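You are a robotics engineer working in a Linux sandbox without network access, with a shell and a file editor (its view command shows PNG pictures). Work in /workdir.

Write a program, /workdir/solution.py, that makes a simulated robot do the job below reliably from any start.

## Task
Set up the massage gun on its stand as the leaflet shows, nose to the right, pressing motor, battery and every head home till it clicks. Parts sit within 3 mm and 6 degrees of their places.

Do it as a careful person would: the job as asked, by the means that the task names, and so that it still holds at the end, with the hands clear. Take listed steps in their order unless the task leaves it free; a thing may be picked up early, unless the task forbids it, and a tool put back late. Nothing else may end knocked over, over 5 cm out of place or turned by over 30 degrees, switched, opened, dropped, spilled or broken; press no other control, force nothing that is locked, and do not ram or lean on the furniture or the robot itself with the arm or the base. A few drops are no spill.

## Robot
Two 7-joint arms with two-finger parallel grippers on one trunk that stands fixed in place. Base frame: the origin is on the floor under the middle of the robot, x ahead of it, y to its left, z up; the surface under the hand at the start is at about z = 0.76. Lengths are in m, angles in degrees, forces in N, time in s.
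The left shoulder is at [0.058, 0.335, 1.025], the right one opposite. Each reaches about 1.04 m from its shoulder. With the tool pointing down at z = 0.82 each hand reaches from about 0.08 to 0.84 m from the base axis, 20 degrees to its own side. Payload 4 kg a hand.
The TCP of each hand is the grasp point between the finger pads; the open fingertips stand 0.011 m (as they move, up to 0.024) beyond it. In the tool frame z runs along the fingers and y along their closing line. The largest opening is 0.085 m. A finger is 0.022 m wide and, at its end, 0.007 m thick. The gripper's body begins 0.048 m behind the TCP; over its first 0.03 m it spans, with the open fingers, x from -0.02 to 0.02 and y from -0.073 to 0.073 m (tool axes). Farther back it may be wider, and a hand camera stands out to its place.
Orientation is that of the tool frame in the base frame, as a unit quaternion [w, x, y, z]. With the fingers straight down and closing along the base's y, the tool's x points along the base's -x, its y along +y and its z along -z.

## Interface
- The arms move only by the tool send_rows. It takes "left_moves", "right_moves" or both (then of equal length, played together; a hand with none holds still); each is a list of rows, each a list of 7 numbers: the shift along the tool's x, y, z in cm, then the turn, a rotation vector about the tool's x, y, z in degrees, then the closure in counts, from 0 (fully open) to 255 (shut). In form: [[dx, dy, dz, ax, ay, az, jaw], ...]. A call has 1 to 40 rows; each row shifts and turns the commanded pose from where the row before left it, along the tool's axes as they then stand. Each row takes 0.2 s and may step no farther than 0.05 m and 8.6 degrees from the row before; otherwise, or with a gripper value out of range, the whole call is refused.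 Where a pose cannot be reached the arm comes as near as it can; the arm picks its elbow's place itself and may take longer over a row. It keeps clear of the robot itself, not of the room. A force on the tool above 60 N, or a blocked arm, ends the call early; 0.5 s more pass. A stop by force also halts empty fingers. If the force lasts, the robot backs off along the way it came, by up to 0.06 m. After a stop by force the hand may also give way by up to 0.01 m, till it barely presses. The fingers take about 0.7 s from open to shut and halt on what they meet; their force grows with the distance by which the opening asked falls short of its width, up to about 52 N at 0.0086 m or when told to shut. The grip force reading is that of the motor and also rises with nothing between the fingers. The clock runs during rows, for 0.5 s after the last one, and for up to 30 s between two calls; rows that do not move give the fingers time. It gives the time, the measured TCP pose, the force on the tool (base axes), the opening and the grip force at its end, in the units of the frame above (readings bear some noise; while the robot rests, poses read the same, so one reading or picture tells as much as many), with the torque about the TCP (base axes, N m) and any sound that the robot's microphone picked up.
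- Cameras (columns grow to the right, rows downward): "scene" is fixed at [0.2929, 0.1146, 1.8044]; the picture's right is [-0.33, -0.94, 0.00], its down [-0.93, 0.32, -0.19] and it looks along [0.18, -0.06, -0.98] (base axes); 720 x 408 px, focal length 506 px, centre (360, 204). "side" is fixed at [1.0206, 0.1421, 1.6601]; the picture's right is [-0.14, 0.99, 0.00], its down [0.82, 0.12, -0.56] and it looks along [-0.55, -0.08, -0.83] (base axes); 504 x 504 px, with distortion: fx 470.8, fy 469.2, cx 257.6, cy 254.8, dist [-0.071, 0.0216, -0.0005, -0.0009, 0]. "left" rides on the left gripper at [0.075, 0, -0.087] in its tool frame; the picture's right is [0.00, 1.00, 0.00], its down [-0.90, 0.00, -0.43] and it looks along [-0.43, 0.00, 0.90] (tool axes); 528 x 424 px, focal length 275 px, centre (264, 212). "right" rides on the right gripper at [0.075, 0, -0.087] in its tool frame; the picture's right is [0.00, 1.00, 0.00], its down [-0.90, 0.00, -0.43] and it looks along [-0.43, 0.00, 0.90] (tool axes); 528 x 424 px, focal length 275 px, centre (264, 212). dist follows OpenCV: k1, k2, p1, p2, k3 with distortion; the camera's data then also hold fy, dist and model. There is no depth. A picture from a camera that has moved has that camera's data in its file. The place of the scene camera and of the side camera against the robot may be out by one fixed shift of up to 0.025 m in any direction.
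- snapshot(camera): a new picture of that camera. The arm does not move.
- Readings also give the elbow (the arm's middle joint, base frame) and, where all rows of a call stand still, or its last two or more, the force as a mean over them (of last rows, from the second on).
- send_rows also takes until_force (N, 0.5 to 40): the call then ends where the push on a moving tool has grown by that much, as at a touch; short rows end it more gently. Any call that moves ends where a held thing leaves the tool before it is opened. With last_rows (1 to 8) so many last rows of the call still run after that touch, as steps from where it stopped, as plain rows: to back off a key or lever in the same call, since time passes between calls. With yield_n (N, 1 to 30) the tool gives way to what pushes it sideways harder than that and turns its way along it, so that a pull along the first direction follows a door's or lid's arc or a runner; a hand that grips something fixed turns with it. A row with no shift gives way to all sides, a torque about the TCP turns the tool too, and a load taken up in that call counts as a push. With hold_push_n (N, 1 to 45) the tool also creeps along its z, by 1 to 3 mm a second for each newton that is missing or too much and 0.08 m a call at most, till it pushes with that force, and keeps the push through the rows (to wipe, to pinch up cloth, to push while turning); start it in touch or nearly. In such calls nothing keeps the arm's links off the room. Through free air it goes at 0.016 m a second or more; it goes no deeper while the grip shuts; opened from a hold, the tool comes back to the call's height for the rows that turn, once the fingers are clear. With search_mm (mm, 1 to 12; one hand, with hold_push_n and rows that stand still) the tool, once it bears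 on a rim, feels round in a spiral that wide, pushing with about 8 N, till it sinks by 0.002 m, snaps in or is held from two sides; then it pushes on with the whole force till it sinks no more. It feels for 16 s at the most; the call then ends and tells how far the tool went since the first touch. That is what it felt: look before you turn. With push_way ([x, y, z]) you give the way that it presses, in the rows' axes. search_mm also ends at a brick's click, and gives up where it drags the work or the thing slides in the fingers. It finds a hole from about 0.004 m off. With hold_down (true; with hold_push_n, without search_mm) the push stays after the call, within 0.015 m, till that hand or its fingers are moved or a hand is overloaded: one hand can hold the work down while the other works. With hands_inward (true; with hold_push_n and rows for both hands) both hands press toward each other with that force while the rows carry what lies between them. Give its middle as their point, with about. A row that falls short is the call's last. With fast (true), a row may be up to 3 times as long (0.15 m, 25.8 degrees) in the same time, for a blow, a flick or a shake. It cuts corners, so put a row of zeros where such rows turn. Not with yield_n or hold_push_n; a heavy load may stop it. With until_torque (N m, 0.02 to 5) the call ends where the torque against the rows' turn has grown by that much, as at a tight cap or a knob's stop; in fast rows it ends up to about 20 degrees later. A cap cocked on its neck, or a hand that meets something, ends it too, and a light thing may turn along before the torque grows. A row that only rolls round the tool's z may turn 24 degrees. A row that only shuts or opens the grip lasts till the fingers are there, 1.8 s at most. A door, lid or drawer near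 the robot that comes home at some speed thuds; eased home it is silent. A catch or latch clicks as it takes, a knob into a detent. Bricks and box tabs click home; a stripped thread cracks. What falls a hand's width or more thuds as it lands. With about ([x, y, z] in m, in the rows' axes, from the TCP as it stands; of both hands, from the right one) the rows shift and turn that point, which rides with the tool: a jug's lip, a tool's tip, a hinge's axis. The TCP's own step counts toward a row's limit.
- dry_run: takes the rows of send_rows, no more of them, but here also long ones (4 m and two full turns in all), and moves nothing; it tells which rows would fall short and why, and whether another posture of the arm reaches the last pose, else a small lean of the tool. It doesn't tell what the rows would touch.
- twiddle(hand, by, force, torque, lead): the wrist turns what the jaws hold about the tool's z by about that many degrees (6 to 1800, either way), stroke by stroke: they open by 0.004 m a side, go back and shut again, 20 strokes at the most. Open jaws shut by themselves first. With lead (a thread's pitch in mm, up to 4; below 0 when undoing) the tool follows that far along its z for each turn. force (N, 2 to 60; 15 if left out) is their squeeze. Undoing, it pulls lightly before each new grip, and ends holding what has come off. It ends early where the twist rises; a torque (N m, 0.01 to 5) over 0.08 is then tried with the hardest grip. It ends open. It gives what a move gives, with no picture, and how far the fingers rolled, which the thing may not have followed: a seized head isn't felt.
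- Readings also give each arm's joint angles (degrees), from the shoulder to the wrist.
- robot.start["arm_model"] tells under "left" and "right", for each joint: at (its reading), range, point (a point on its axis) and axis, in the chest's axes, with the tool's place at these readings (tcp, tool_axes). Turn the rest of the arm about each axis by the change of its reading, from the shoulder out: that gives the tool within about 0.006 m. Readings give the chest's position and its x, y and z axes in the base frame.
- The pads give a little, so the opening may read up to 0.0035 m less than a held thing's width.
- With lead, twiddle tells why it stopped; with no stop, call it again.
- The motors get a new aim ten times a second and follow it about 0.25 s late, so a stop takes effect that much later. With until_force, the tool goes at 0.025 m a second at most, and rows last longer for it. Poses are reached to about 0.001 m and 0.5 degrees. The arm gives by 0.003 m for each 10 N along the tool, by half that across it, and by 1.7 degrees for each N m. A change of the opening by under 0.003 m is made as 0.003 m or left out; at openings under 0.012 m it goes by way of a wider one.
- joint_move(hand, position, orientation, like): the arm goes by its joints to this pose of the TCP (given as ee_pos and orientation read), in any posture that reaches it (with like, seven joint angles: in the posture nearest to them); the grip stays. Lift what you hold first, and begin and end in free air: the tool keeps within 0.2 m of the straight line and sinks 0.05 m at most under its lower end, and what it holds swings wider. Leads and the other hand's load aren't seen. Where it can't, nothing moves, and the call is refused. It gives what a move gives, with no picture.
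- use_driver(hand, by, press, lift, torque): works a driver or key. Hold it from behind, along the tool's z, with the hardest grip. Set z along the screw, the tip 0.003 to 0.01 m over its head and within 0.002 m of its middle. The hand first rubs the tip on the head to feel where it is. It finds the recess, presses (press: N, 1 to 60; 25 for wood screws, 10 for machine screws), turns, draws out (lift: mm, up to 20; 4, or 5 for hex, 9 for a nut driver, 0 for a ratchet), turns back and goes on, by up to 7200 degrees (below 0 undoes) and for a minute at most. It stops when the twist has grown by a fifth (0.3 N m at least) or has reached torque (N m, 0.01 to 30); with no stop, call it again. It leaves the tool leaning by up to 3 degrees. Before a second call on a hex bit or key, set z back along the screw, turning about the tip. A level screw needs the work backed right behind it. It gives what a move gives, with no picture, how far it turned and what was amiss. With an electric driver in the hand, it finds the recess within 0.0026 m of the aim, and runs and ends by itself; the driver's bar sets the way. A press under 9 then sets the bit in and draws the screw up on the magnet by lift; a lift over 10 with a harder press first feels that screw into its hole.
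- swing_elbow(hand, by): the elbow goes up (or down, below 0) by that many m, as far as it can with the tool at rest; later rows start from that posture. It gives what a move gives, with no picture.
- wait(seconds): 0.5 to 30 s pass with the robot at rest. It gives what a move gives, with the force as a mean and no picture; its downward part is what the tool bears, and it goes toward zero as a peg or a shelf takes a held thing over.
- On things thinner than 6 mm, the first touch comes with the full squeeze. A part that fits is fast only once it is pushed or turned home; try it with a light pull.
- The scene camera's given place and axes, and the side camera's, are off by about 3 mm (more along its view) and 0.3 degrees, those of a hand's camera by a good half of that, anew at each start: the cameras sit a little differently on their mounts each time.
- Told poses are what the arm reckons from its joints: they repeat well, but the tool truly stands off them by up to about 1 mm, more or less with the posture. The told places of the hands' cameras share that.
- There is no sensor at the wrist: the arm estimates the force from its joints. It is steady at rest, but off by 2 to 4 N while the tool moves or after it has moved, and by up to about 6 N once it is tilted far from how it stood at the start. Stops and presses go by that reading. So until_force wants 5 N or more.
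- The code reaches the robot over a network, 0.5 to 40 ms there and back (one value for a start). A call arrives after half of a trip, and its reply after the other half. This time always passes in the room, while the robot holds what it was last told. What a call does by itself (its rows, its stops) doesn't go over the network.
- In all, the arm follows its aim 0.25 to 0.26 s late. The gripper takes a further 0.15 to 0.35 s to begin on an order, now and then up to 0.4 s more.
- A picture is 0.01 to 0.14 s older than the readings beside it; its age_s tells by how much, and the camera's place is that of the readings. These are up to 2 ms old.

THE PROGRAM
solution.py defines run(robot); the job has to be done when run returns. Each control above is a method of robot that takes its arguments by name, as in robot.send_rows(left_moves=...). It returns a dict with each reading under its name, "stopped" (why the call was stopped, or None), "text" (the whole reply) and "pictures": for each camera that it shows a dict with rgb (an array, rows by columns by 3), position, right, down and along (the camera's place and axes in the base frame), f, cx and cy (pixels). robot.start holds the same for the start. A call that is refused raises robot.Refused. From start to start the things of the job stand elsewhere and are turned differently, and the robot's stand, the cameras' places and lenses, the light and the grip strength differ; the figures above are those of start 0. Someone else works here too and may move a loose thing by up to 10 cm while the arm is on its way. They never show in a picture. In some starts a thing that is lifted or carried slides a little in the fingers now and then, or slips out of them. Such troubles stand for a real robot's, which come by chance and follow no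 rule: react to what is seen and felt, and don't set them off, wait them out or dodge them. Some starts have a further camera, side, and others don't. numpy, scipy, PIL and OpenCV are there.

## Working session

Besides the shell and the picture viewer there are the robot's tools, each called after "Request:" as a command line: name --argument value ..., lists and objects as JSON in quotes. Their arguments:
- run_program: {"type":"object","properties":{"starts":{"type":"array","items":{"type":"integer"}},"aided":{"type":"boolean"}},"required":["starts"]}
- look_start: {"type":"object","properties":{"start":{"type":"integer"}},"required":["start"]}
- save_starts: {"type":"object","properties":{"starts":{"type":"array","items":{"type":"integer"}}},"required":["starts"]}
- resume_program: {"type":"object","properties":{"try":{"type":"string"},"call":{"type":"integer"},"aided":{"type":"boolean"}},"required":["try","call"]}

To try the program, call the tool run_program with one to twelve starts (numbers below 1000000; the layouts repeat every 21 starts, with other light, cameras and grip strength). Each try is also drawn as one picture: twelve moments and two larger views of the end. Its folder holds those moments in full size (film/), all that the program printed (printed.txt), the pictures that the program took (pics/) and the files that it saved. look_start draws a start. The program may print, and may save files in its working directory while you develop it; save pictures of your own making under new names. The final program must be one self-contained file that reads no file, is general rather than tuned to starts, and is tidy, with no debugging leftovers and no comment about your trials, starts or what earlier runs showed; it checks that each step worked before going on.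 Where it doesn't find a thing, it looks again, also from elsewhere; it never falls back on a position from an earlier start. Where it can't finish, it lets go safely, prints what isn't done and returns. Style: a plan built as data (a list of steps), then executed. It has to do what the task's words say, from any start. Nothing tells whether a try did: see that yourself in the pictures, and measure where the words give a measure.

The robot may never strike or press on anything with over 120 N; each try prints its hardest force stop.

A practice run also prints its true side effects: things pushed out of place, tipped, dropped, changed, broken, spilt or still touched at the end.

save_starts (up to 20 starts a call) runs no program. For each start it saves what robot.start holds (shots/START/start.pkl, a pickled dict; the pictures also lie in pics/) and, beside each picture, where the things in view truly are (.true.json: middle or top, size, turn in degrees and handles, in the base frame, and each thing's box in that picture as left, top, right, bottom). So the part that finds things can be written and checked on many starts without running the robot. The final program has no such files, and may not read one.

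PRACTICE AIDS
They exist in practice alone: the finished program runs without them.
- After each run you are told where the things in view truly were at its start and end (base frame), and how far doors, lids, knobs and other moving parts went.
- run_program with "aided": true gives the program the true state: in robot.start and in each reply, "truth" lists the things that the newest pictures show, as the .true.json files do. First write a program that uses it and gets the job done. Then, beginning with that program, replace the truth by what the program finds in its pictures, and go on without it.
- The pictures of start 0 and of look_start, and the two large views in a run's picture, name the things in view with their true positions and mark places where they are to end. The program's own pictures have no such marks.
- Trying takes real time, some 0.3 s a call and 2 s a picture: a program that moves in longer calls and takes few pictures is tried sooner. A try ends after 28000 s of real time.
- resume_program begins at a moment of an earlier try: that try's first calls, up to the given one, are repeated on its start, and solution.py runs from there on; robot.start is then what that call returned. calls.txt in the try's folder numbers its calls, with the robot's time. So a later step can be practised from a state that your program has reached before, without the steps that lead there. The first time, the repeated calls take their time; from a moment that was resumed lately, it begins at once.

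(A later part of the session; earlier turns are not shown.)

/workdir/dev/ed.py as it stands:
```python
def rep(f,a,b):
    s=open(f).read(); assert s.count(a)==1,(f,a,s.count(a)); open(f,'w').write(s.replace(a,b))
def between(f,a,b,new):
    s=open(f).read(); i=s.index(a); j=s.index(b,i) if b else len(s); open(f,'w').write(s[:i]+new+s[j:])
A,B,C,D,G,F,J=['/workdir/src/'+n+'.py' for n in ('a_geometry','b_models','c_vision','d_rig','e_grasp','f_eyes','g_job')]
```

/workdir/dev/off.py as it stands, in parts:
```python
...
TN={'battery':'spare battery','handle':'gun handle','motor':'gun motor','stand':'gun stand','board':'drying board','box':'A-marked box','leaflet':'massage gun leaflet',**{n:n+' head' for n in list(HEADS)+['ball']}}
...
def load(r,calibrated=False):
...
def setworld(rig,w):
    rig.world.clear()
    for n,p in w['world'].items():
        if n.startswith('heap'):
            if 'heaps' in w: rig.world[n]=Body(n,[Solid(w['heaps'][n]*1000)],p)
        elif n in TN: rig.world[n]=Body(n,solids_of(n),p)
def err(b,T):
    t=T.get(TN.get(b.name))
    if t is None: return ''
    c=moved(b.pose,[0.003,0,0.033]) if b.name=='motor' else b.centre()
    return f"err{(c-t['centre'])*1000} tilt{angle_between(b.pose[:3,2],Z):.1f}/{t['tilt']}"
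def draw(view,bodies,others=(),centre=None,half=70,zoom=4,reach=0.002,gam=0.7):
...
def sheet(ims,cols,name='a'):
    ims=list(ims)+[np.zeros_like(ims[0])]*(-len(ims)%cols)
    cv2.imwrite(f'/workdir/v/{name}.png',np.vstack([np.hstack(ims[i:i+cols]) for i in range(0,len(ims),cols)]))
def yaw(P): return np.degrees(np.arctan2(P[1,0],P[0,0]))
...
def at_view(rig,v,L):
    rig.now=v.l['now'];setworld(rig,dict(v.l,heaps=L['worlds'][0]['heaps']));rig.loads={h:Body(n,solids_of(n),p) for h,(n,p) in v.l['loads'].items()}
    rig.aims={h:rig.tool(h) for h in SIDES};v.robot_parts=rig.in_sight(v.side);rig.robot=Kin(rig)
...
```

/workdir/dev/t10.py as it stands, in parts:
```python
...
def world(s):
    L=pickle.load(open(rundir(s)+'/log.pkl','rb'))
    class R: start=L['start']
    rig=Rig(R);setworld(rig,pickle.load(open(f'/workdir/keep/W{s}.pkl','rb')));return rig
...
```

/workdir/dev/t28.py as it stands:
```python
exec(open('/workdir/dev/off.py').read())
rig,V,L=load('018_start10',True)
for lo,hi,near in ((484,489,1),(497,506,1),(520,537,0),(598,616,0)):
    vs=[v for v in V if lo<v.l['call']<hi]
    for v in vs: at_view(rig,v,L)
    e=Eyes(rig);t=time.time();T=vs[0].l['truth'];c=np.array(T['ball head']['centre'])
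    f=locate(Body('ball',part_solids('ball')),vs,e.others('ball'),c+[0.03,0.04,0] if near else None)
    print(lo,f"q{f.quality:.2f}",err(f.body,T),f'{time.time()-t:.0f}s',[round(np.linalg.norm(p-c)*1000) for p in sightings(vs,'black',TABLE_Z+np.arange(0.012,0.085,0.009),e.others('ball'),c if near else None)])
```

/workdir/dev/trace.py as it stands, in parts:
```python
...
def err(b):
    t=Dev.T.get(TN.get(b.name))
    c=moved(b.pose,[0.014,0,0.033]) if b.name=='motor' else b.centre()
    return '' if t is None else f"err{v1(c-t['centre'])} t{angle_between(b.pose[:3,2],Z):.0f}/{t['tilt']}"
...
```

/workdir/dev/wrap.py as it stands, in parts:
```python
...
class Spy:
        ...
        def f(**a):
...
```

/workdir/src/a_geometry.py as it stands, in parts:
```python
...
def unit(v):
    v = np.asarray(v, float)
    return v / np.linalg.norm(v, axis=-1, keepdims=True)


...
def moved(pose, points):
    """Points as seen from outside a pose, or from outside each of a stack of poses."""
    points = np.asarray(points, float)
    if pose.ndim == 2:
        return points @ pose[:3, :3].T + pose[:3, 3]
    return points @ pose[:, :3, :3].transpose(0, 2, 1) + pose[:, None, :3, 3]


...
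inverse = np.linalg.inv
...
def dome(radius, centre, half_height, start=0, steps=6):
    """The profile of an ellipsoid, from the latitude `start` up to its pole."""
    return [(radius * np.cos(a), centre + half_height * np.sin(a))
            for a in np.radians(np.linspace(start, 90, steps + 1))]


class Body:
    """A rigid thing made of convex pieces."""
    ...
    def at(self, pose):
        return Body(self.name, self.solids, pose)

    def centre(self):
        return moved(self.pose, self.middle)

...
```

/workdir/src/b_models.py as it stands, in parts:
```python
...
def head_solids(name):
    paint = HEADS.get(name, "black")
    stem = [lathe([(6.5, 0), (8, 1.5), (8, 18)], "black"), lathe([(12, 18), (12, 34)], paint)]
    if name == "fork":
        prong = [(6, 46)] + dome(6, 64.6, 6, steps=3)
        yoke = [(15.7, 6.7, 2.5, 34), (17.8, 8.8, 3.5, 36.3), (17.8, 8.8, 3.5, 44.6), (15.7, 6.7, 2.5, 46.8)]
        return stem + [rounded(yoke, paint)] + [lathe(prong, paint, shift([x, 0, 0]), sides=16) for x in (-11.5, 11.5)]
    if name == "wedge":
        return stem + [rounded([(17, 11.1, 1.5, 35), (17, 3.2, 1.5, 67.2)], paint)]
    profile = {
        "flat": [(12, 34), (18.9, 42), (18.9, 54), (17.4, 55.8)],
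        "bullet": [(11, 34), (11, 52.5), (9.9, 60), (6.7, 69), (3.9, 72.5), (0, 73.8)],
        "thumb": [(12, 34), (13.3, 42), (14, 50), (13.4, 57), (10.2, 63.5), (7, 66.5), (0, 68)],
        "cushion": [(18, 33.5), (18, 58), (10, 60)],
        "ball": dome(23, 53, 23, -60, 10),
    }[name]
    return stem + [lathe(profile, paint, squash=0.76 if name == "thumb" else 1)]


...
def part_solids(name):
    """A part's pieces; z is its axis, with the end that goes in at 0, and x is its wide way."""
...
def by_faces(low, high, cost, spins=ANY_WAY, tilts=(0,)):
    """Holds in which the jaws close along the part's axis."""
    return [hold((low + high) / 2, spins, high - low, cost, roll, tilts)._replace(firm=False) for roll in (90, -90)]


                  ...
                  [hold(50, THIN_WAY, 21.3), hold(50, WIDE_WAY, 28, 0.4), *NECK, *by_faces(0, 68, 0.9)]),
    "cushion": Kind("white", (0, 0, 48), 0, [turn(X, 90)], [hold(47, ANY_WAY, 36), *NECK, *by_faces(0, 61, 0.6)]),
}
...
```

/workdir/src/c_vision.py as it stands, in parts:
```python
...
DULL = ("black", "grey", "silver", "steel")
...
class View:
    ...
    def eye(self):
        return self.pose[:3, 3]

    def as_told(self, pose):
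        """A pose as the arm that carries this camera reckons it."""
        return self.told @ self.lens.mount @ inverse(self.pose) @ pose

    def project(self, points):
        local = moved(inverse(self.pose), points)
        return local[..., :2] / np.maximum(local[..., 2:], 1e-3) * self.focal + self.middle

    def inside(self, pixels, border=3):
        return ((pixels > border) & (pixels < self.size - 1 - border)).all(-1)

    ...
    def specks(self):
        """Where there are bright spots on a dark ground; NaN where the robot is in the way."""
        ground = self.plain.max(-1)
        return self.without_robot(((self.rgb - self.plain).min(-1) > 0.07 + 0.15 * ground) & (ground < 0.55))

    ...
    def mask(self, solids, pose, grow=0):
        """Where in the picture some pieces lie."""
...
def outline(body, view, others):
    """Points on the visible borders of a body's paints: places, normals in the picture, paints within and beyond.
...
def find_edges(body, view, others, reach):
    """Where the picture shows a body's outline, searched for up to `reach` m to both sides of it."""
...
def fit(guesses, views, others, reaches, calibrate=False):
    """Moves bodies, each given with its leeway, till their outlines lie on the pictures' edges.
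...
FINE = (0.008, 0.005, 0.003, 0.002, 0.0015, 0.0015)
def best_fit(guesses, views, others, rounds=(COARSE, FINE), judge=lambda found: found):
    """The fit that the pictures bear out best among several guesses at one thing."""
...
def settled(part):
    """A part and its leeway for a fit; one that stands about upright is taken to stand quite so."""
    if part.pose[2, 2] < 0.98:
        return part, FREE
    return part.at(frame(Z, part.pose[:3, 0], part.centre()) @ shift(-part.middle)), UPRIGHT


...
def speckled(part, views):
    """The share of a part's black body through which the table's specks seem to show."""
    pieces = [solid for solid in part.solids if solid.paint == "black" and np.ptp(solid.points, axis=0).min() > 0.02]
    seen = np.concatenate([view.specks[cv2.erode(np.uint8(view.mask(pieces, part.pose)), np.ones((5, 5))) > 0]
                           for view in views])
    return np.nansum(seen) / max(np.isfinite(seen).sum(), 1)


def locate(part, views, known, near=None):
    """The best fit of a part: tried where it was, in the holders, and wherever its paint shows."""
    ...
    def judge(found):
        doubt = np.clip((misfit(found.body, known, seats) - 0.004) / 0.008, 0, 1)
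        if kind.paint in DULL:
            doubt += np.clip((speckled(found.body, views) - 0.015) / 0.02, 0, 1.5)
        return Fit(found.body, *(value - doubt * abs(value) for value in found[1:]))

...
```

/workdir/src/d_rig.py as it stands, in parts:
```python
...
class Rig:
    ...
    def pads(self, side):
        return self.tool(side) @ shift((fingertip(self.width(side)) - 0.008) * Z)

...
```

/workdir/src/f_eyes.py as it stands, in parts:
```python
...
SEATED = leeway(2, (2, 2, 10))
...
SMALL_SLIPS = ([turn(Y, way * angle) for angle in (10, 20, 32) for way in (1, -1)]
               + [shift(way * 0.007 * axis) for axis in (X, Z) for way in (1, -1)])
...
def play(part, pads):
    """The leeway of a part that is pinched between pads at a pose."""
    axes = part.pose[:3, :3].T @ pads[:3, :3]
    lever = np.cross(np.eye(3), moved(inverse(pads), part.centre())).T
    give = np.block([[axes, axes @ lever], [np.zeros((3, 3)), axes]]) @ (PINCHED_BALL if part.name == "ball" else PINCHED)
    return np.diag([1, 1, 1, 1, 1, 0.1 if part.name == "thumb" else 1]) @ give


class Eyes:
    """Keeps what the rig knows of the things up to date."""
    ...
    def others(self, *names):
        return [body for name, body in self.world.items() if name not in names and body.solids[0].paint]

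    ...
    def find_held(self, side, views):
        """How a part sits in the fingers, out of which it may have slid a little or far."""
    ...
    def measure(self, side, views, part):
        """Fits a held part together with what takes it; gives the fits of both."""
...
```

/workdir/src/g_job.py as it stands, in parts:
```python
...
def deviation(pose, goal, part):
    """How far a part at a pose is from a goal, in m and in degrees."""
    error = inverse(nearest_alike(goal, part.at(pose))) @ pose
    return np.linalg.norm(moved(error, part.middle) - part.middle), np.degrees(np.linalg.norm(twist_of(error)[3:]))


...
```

```bash
cd /workdir; cat > dev/t31.py <<'E'
exec(open('/workdir/dev/off.py').read())
rig,V,L=load('019_start11',True)
for v in V:
    if 300<v.l['call']<425:
        T=v.l['truth'];print(v.l['call'],*[f"{T[TN[n]]['centre']} {T[TN[n]]['yaw']} t{T[TN[n]]['tilt']}" for n in('handle','motor','ball')]) if v.side=='right' else 0
rig,V,L=load('019_start10',True);ims=[]
for v in V:
    if 850<v.l['call']<886:
        T=v.l['truth'];at_view(rig,v,L);e=Eyes(rig)
        if 'motor' not in rig.world: continue
        m=rig.world['motor'];f=fit([(m,SEATED)],[v],e.others('motor'),FINE)[0]
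        print(v.l['call'],T[TN['motor']],round(yaw(m.pose)),f'{f.quality:.2f}')
        half=int(0.09*v.focal/np.linalg.norm(v.eye-m.centre()));ims.append(cv2.resize(draw(v,[m],e.others(),zoom=200/half,half=half),(320,320)))
sheet(ims[:10],5)
E
OMP_NUM_THREADS=1 python3 dev/t31.py | cut -c1-200
```

```text
307 [0.669, -0.069, 0.842] -65.0 t0 [0.669, -0.072, 0.925] -99.0 t0 [0.647, -0.23, 0.923] -147.0 t58
313 [0.669, -0.069, 0.842] -65.0 t0 [0.669, -0.072, 0.925] -99.0 t0 [0.651, -0.198, 0.924] -145.0 t59
336 [0.67, -0.069, 0.842] -61.0 t0 [0.669, -0.072, 0.925] -95.0 t0 [0.647, -0.23, 0.923] -145.0 t59
344 [0.67, -0.069, 0.842] -61.0 t0 [0.669, -0.072, 0.925] -95.0 t0 [0.654, -0.228, 0.93] -176.0 t87
350 [0.67, -0.069, 0.842] -61.0 t0 [0.669, -0.072, 0.925] -95.0 t0 [0.659, -0.196, 0.931] -175.0 t87
375 [0.67, -0.068, 0.842] -62.0 t0 [0.67, -0.071, 0.925] -96.0 t0 [0.647, -0.227, 0.932] 153.0 t95
382 [0.67, -0.068, 0.842] -62.0 t0 [0.67, -0.071, 0.925] -96.0 t0 [0.655, -0.195, 0.93] 178.0 t88
415 [0.67, -0.068, 0.842] -63.0 t0 [0.67, -0.071, 0.925] -97.0 t0 [0.656, -0.172, 0.933] 177.0 t88
423 [0.67, -0.068, 0.842] -63.0 t0 [0.67, -0.071, 0.925] -97.0 t0 [0.656, -0.172, 0.933] 177.0 t88
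852 {'name': 'gun motor', 'centre': [0.721, 0.117, 0.925], 'size': [0.11, 0.052, 0.066], 'yaw': -93.0, 'tilt': 0, 'foot_top_z': [0.892, 0.958]} -97 0.29
855 {'name': 'gun motor', 'centre': [0.721, 0.117, 0.925], 'size': [0.11, 0.052, 0.066], 'yaw': -93.0, 'tilt': 0, 'foot_top_z': [0.892, 0.958]} -97 0.35
858 {'name': 'gun motor', 'centre': [0.721, 0.117, 0.925], 'size': [0.11, 0.052, 0.066], 'yaw': -93.0, 'tilt': 0, 'foot_top_z': [0.892, 0.958]} -97 0.40
862 {'name': 'gun motor', 'centre': [0.721, 0.117, 0.925], 'size': [0.11, 0.052, 0.066], 'yaw': -93.0, 'tilt': 0, 'foot_top_z': [0.892, 0.958]} -107 0.02
865 {'name': 'gun motor', 'centre': [0.721, 0.117, 0.925], 'size': [0.11, 0.052, 0.066], 'yaw': -93.0, 'tilt': 0, 'foot_top_z': [0.892, 0.958]} -107 0.41
```

View /workdir/v/a.png

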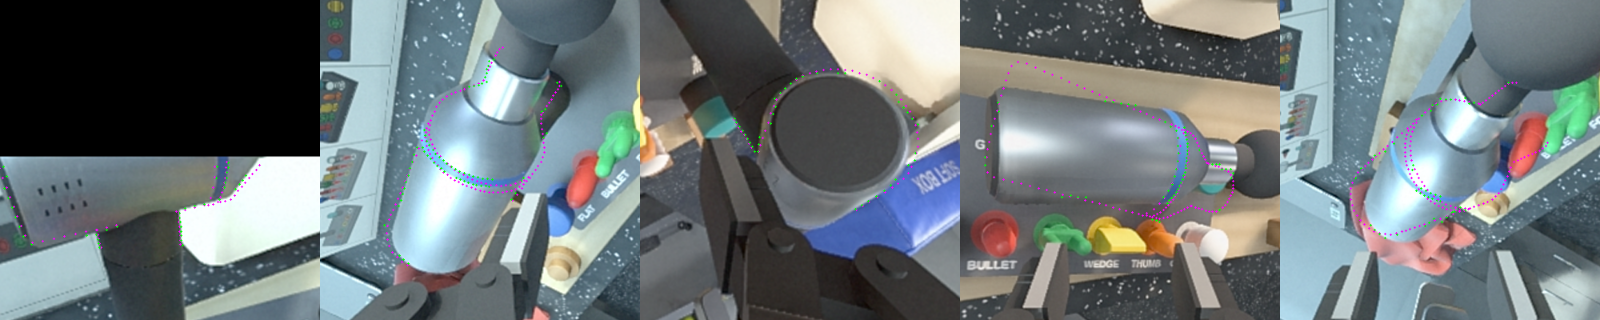

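```bash
cd /workdir; cat > dev/t21.py <<'E'
exec(open('/workdir/dev/off.py').read())
# shows in-hand measurements at given calls: run:call ...
ims=[]
for arg in sys.argv[1:]:
 run,c=arg.split(':');c=int(c)
 rig,V,L=load(run,True)
 for i,v in enumerate(V):
    if v.side in v.l['loads'] and abs(v.l['call']-c)<3:
        views=[v]+[w for w in V[i+1:i+2] if w.side!=v.side and w.l['loads']]
        for w in views[::-1]: at_view(rig,w,L)
        if len(views)>1: rig.now=views[1].l['now']
        e=Eyes(rig);part=rig.load(v.side);pads=rig.pads(v.side)
        guesses=[part.at(pads@slip@inverse(pads)@part.pose) for slip in [np.eye(4),*SMALL_SLIPS]]
        fits=[fit([(g,play(g,pads))],views,e.others(),FINE[1:-1])[0] for g in guesses]
        print(v.l['call'],[(round(f.evidence),round(deviation(f.body.pose,part.pose,part)[1])) for f in fits])
        f,h=e.measure(v.side,views,e.find_held(v.side,views));b=f.body;d=deviation(v.as_told(b.pose),part.pose,part)
        print(v.l['call'],part.name,len(views),f"q{f.quality:.2f} host{h.quality:.2f} chg {d[0]*1000:.1f} {d[1]:.1f}",err(b,views[-1].l['truth']))
        for w in views:
            half=int(0.07*w.focal/np.linalg.norm(w.eye-b.centre()));ims.append(cv2.resize(draw(w,[b],e.others(),zoom=200/half,half=half),(400,400)))
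sheet(ims,4)
E
grep -E 'cushion' runs/019_start13/notes.txt | cut -c1-190 | sed -n '3,14p'; OMP_NUM_THREADS=1 python3 dev/t21.py 019_start11:307 $(grep -m1 -B1 "can't be made out" runs/019_start13/notes.txt | head -1 | sed 's/\[\([0-9]*\) .*/019_start13:\1/')
```

```text
[344 830s] locate cushion q0.82 err[-0.2 1.2 -1.5] t0/0
[470 1052s] locate cushion q0.73 err[-2.1 0.5 -0.1] t0/0
[514 1130s] locate cushion q0.69 err[-0.4 2.2 -1.6] t0/0
[555 1191s] locate cushion q0.71 err[-0.8 1.3 -1.0] t0/0
[555 1191s] next_move cushion direct r0.4 p15 z33 w36+20
[565 1213s] grasp cushion w36.1/36 err[0.4 1.3 -1.0] t0/0
[576 1233s] measure cushion n2 q0.36 host0.50 chg 1.9mm 1.3deg off[2.0 1.5 59.5] 1.3deg err[-0.5 -0.8 -2.5] t1/0
[581 1238s] measure cushion n2 q-0.01 host0.56 chg 1.8mm 2.4deg off[2.6 1.0 25.6] 2.5deg err[0.9 -2.6 -3.2] t2/1
[581 1238s] !! the cushion can't be made out in the fingers
[590 1246s] measure cushion n2 q0.34 host0.56 chg 1.5mm 1.5deg off[2.1 -0.3 59.3] 1.6deg err[0.3 -1.6 -2.5] t2/1
[595 1250s] measure cushion n2 q-0.04 host0.56 chg 1.5mm 1.9deg off[2.2 0.2 25.8] 1.8deg err[1.0 -2.4 -2.8] t2/3
[595 1250s] !! the cushion can't be made out in the fingers
307 [(22, 3), (19, 8), (28, 12), (23, 19), (33, 17), (23, 30), (34, 32), (15, 4), (-1, 2), (11, 3), (5, 4)]
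307 ball 2 q0.31 host0.46 chg 1.0 4.3 err[-2.85  3.61  7.1 ] tilt88.6/58
579 [(5, 6), (-3, 4), (7, 7), (-33, 23), (4, 19), (-17, 35), (-21, 30), (-7, 2), (-16, 2), (-38, 1), (-30, 1)]
579 cushion 2 q0.25 host0.56 chg 2.2 5.7 err[ 0.2  -3.44 -3.59] tilt5.8/1
```

View /workdir/v/a.png

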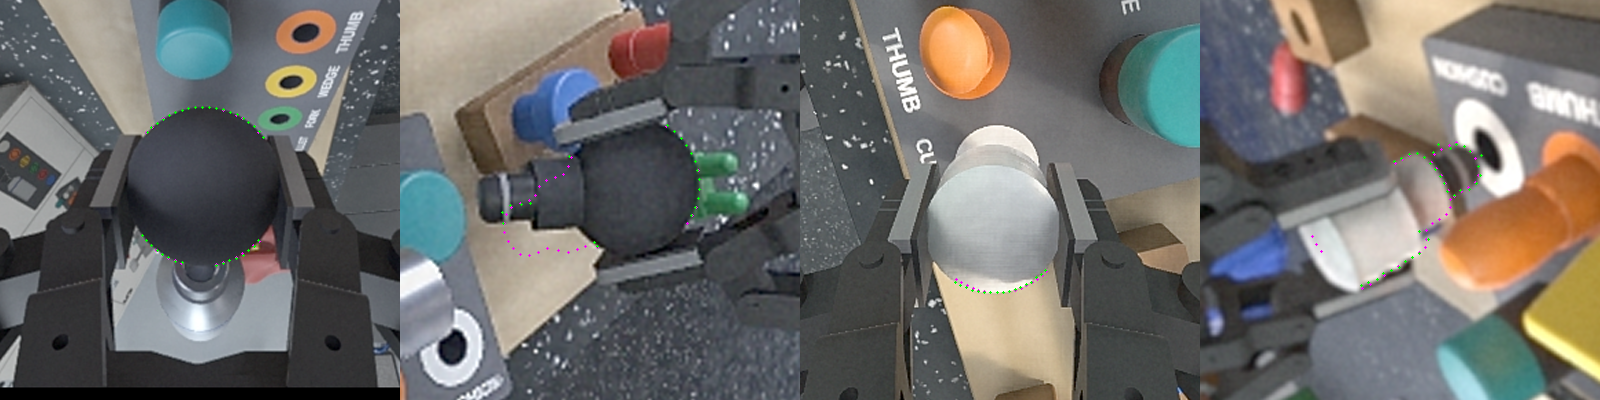

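```bash
cd /workdir; cat > dev/t32.py <<'E'
exec(open('/workdir/dev/off.py').read())
c=[]
for run in ('019_start5','019_start12','019_start13','019_start15','019_start16'):
  rig,V,L=load(run,True)
  for v in V:
    P=v.l['world'].get('cushion')
    if P is None or v.l['loads']: continue
    b=Body('cushion',part_solids('cushion'),P);d=v.eye-b.centre();el=np.degrees(np.arcsin(unit(d)[2]))
    if np.linalg.norm(d)<0.22 and el<42 and v.inside(v.project(b.centre()),50) and np.linalg.norm(b.centre()-v.l['truth']['cushion head']['centre'])<0.005:
        at_view(rig,v,L);e=Eyes(rig);b=fit([settled(b)],[v],e.others('cushion'),FINE[2:])[0].body
        half=int(0.045*v.focal/np.linalg.norm(d));c.append((el,cv2.resize(draw(v,[b],e.others(),zoom=200/half,half=half,gam=1.2),(400,400))))
print(L['truth']['cushion head'],[round(x[0]) for x in c])
c.sort(key=lambda x:x[0]);sheet([x[1] for x in c[:8]],4)
E
OMP_NUM_THREADS=1 python3 dev/t32.py
```

```text
{'name': 'cushion head', 'centre': [0.584, -0.145, 0.82], 'size': [0.036, 0.036, 0.064], 'yaw': -30.0, 'tilt': 0, 'foot_top_z': [0.788, 0.852]} [32, 33, 32, 34, 33, 35]
```

View /workdir/v/a.png

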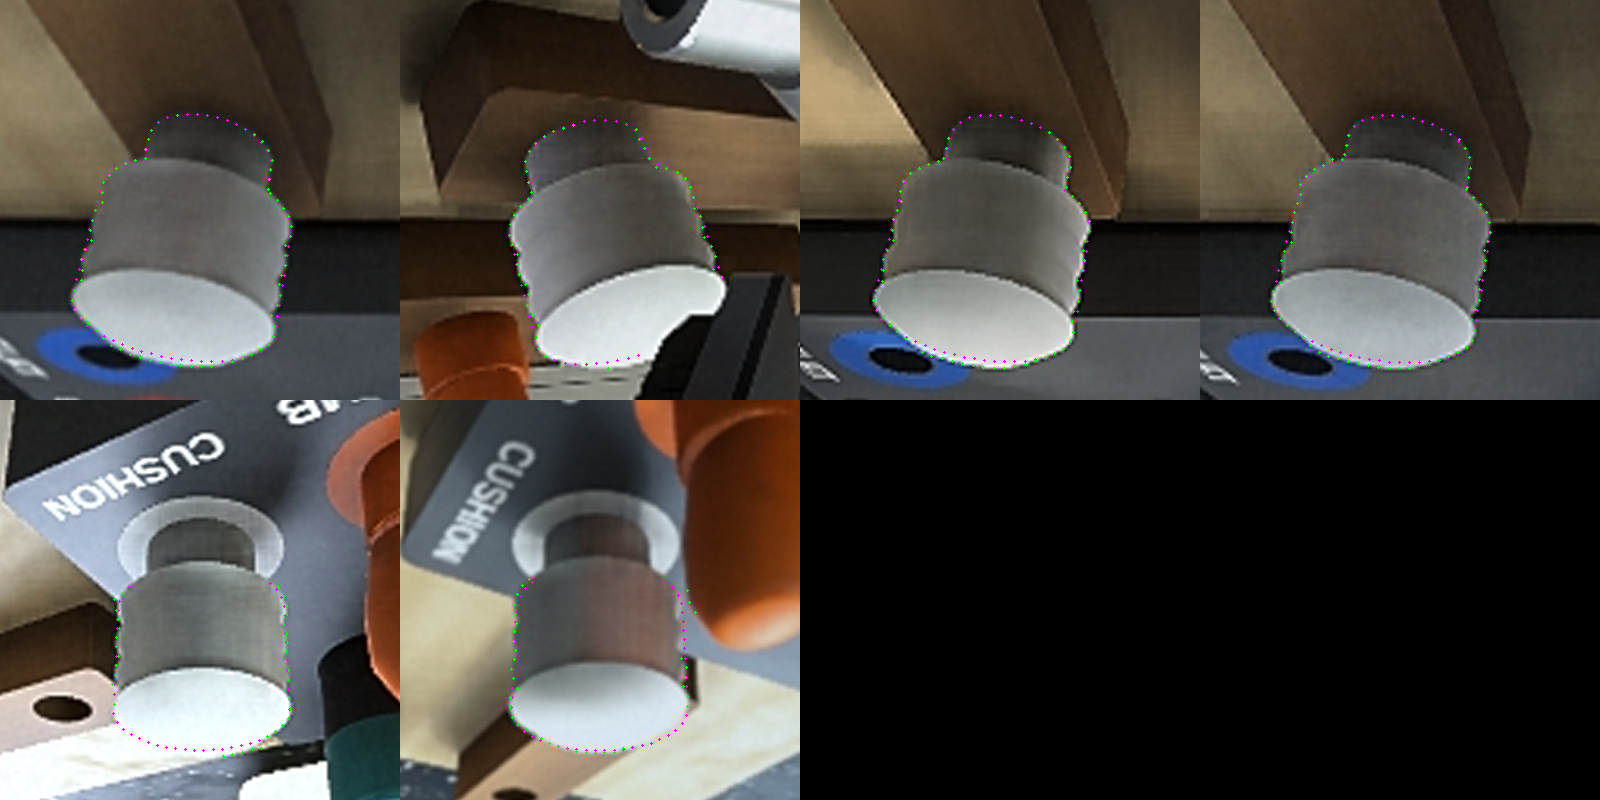

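```bash
cd /workdir; for s in 12 13 15; do grep -E 'locate motor|motor is now' runs/019_start$s/notes.txt | cut -d' ' -f1,5- | cut -c1-50 | head -14 | tr '\n' ';'; echo; done; cat > dev/t33.py <<'E'
exec(open('/workdir/dev/off.py').read())
# inspect views of a part: run name ...
ims=[];n=sys.argv[1]
for run in sys.argv[2:]:
  rig,V,L=load(run,True)
  vs=[v for v in V if v.tag=='inspect '+n][:2]
  for v in vs[::-1]: at_view(rig,v,L)
  e=Eyes(rig);f=best_fit([settled(rig.world[n])],vs,e.others(n));print(run,f'{f.quality:.2f}',err(f.body,vs[0].l['truth']))
  for v in vs:
    ed=find_edges(f.body,v,e.others(n),0.0015);p=outline(f.body,v,e.others(n))[2];print('  ',{str(k):(int((p==k).sum()),round(float(ed.evidence[p==k].mean()),2)) for k in set(p)})
    half=int(0.075*v.focal/np.linalg.norm(v.eye-f.body.centre()));ims.append(cv2.resize(draw(v,[f.body],e.others(),zoom=200/half,half=half,gam=1),(400,400)))
sheet(ims,4)
E
OMP_NUM_THREADS=1 python3 dev/t33.py motor 019_start12 019_start13 019_start15 019_start16
```

```text
[18 q-0.00 err[0.5 21.5 1.5] t0/0;[124 q-0.00 err[0.3 22.1 0.4] t0/0;[124 motor is nowhere to be seen;[142 q-0.01 err[1.6 -48.8 2.3] t9/0;[142 motor is nowhere to be seen;[160 q-0.00 err[0.6 -49.6 2.0] t9/0;[160 motor is nowhere to be seen;[178 q0.04 err[6.9 -48.9 9.4] t104/0;[185 q0.49 err[0.1 -11.1 0.1] t0/0;[192 q0.48 err[0.4 -11.3 0.1] t0/0;
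[18 q-0.00 err[-180.6 -500.7 18.7] t6/0;[150 q-0.01 err[508.6 356.7 -15.3] t14/0;[150 motor is nowhere to be seen;[168 q-0.04 err[498.8 -622.3 -2.3] t4/0;[168 motor is nowhere to be seen;[186 q-0.01 err[505.0 -628.4 20.3] t7/0;[186 motor is nowhere to be seen;[204 q0.00 err[-66.2 -567.2 -56.2] t79/0;[204 motor is nowhere to be seen;[222 q0.11 err[576.0 326.6 -12.2] t39/0;[228 q0.00 err[421.3 321.3 -34.0] t121/0;[228 motor is nowhere to be seen;[237 q-0.01 err[540.3 337.1 -34.9] t78/0;[258 q0.06 err[207.5 546.9 -32.4] t109/0;
[18 q0.13 err[221.3 235.8 -8.0] t92/0;[128 q0.00 err[179.7 356.8 23.8] t107/0;[140 q-0.07 err[241.5 243.6 -38.1] t83/0;[160 q-0.01 err[-74.7 118.9 9.9] t12/0;[160 motor is nowhere to be seen;[170 q-0.10 err[305.2 239.7 5.5] t13/0;[188 q0.49 err[-0.2 -10.7 -0.8] t0/0;[195 q0.55 err[-0.4 -11.0 -0.4] t1/0;Traceback (most recent call last):
  File "/workdir/dev/t33.py", line 8, in <module>
    e=Eyes(rig);f=best_fit([settled(rig.world[n])],vs,e.others(n));print(run,f'{f.quality:.2f}',err(f.body,vs[0].l['truth']))
                                    ~~~~~~~~~^^^
KeyError: 'motor'
```

View /workdir/v/a.png

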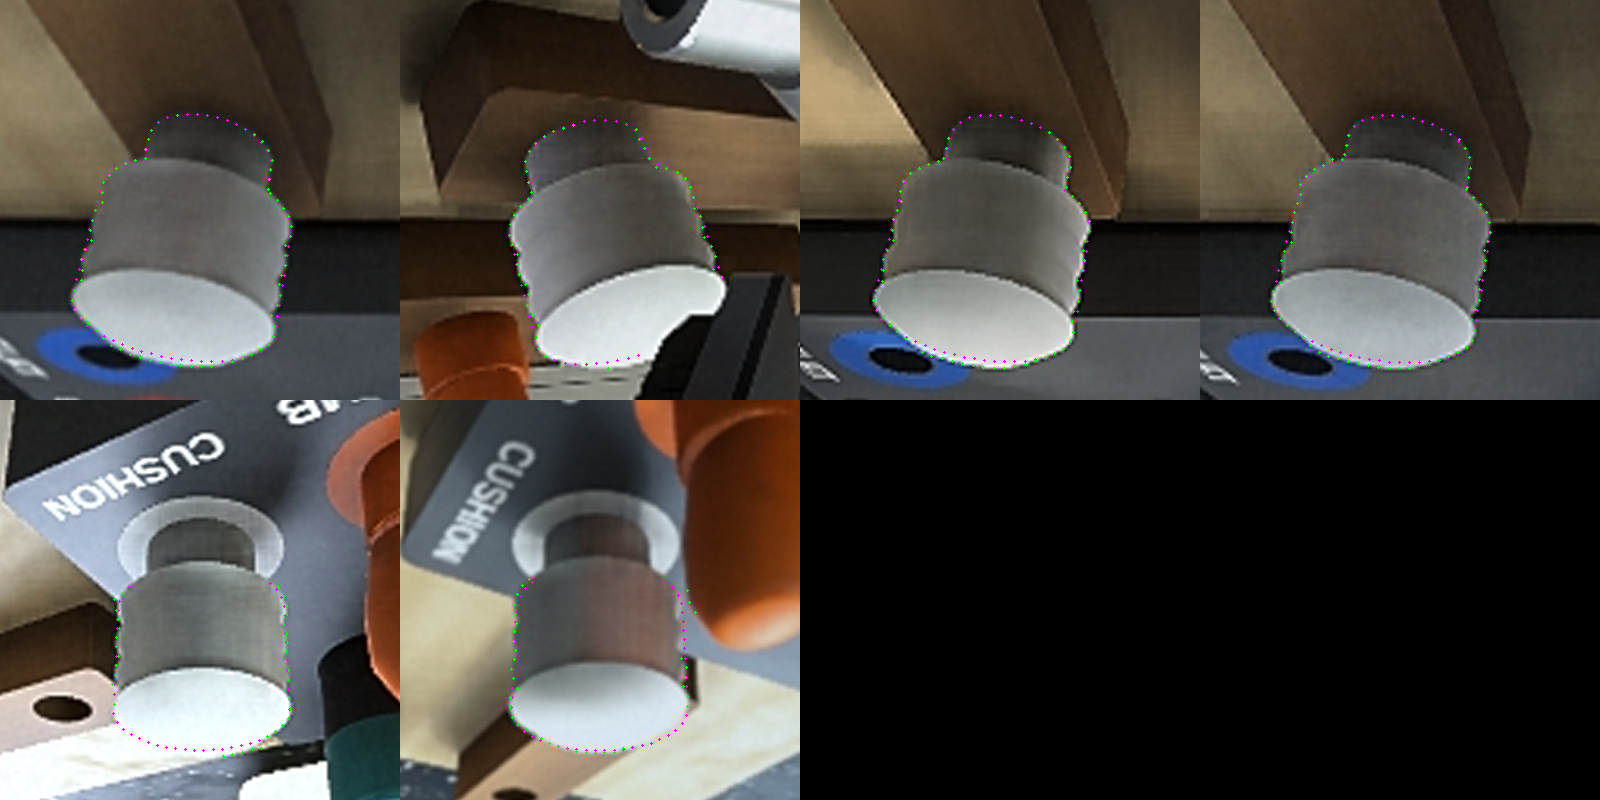

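```bash
cd /workdir; cat > /tmp/e2.py <<'E'
exec(open('dev/ed.py').read())
rep(C,'        if kind.paint in DULL:\n','        if part.name in ("ball", "handle"):\n')
rep(C,'''    pieces = [solid for solid in part.solids if solid.paint == "black" and np.ptp(solid.points, axis=0).min() > 0.02]
    seen = np.concatenate([view.specks[cv2.erode(np.uint8(view.mask(pieces, part.pose)), np.ones((5, 5))) > 0]
                           for view in views])
''','''    bulk, *rest = sorted(part.solids, key=lambda solid: -np.ptp(solid.points, axis=0).prod())
    insides = [np.uint8(view.mask([bulk], part.pose) & ~view.mask(rest, part.pose)) for view in views]
    seen = np.concatenate([view.specks[cv2.erode(inside, np.ones((5, 5))) > 0] for view, inside in zip(views, insides)])
''')
rep(B,'"cushion": [(18, 33.5), (18, 58), (10, 60)],','"cushion": [(18, 33.5)] + dome(18, 58, 6, steps=4),')
rep(B,'by_faces(0, 61, 0.6)','by_faces(0, 64, 0.6)')
rep('dev/trace.py','[0.014,0,0.033]','[0.003,0,0.033]')
E
python3 /tmp/e2.py; grep -n -A4 '^def dome' src/a_geometry.py; cat > dev/t34.py <<'E'
exec(open('/workdir/dev/off.py').read())
# finds parts afresh in the first overviews
names=sys.argv[1].split(',')
for run in sys.argv[2:]:
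  rig,V,L=load(run,True);vs=V[:6];w=[w for w in L['worlds'] if w['tag']=='survey'][0];setworld(rig,w);e=Eyes(rig);out=[]
  for n in names:
    f=locate(Body(n,part_solids(n)),vs,e.others(n));T=w['truth']
    c=moved(f.body.pose,[0.003,0,0.033]) if n=='motor' else f.body.centre()
    out.append(f"{n[:3]} q{f.quality:.2f} e{np.linalg.norm(c-T[TN[n]]['centre'])*1000:.0f} s{speckled(f.body,vs):.3f}")
  print(run,' | '.join(out))
E
export OMP_NUM_THREADS=1; (python3 dev/t34.py motor,handle,ball,cushion 019_start5 019_start10 019_start11 019_start12 > /tmp/a.txt 2>&1 & python3 dev/t34.py motor,handle,ball,cushion 019_start13 019_start14 019_start15 019_start16 > /tmp/b.txt 2>&1; wait); cat /tmp/a.txt /tmp/b.txt;  python3 dev/t28.py; python3 dev/t21.py 019_start13:581
```

```text
139:def dome(radius, centre, half_height, start=0, steps=6):
140-    """The profile of an ellipsoid, from the latitude `start` up to its pole."""
141-    return [(radius * np.cos(a), centre + half_height * np.sin(a))
142-            for a in np.radians(np.linspace(start, 90, steps + 1))]
143-
019_start5 mot q0.40 e1 s0.001 | han q0.51 e1 s0.006 | bal q0.62 e1 s0.000 | cus q0.69 e1 s0.000
019_start10 mot q0.37 e1 s0.004 | han q0.44 e2 s0.002 | bal q0.57 e1 s0.000 | cus q0.53 e1 s0.000
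019_start11 mot q0.42 e1 s0.002 | han q0.62 e1 s0.000 | bal q0.63 e1 s0.000 | cus q0.75 e1 s0.001
019_start12 mot q0.39 e1 s0.002 | han q0.53 e0 s0.004 | bal q0.63 e1 s0.000 | cus q0.73 e1 s0.002
019_start13 mot q0.39 e2 s0.003 | han q0.41 e1 s0.021 | bal q0.69 e1 s0.000 | cus q0.70 e1 s0.001
019_start14 mot q0.42 e2 s0.003 | han q0.50 e2 s0.006 | bal q0.66 e2 s0.000 | cus q0.77 e2 s0.000
019_start15 mot q0.37 e0 s0.003 | han q0.44 e1 s0.019 | bal q0.59 e0 s0.000 | cus q0.85 e1 s0.000
019_start16 mot q0.44 e1 s0.004 | han q0.58 e1 s0.004 | bal q0.63 e1 s0.000 | cus q0.75 e1 s0.000
484 q0.38 err[ 1.43 -0.67  0.65] tilt71.2/74 5s [21, 122, 84, 125, 120, 117, 30, 87]
497 q0.35 err[ 1.39 -1.38 -0.13] tilt71.1/74 6s [17, 21, 168, 97, 129, 161, 147, 91]
520 q0.43 err[ 0.09 -0.51 -0.1 ] tilt70.3/74 9s [295, 364, 24, 818, 445, 642, 729, 335]
598 q0.41 err[ 0.63 -0.63  0.83] tilt70.2/74 7s [445, 359, 941, 647, 24, 533, 303, 803]
579 [(16, 6), (1, 5), (16, 7), (-8, 28), (10, 15), (1, 34), (-15, 28), (-19, 1), (-12, 1), (-35, 2), (-43, 1)]
579 cushion 2 q0.31 host0.56 chg 0.5 3.8 err[-0.31 -1.81 -0.23] tilt3.9/1
```

```bash
cd /workdir; ls; wc -l src/*; cat mk.sh
```

```text
cam.py
dev
keep
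mk.sh
pics
rect.py
runs
shots
solution.py
src
src_bak3
src_bak4
start0
tr.py
v
   200 src/a_geometry.py
   306 src/b_models.py
   462 src/c_vision.py
   281 src/d_rig.py
   290 src/e_grasp.py
   234 src/f_eyes.py
   420 src/g_job.py
  2193 total
#!/bin/bash
# mk.sh [extra dev files...] : builds solution.py
cd /workdir
python3 - "$@" <<'P'
import sys,glob
parts=[open(f).read().rstrip('\n') for f in sorted(glob.glob('src/[a-z]_*.py'))]
s='\n\n\n'.join(parts)+'\n'
for f in sys.argv[1:]: s+=open(f).read()
open('solution.py','w').write(s)
compile(s,'solution.py','exec')
P
wc -l solution.py
```

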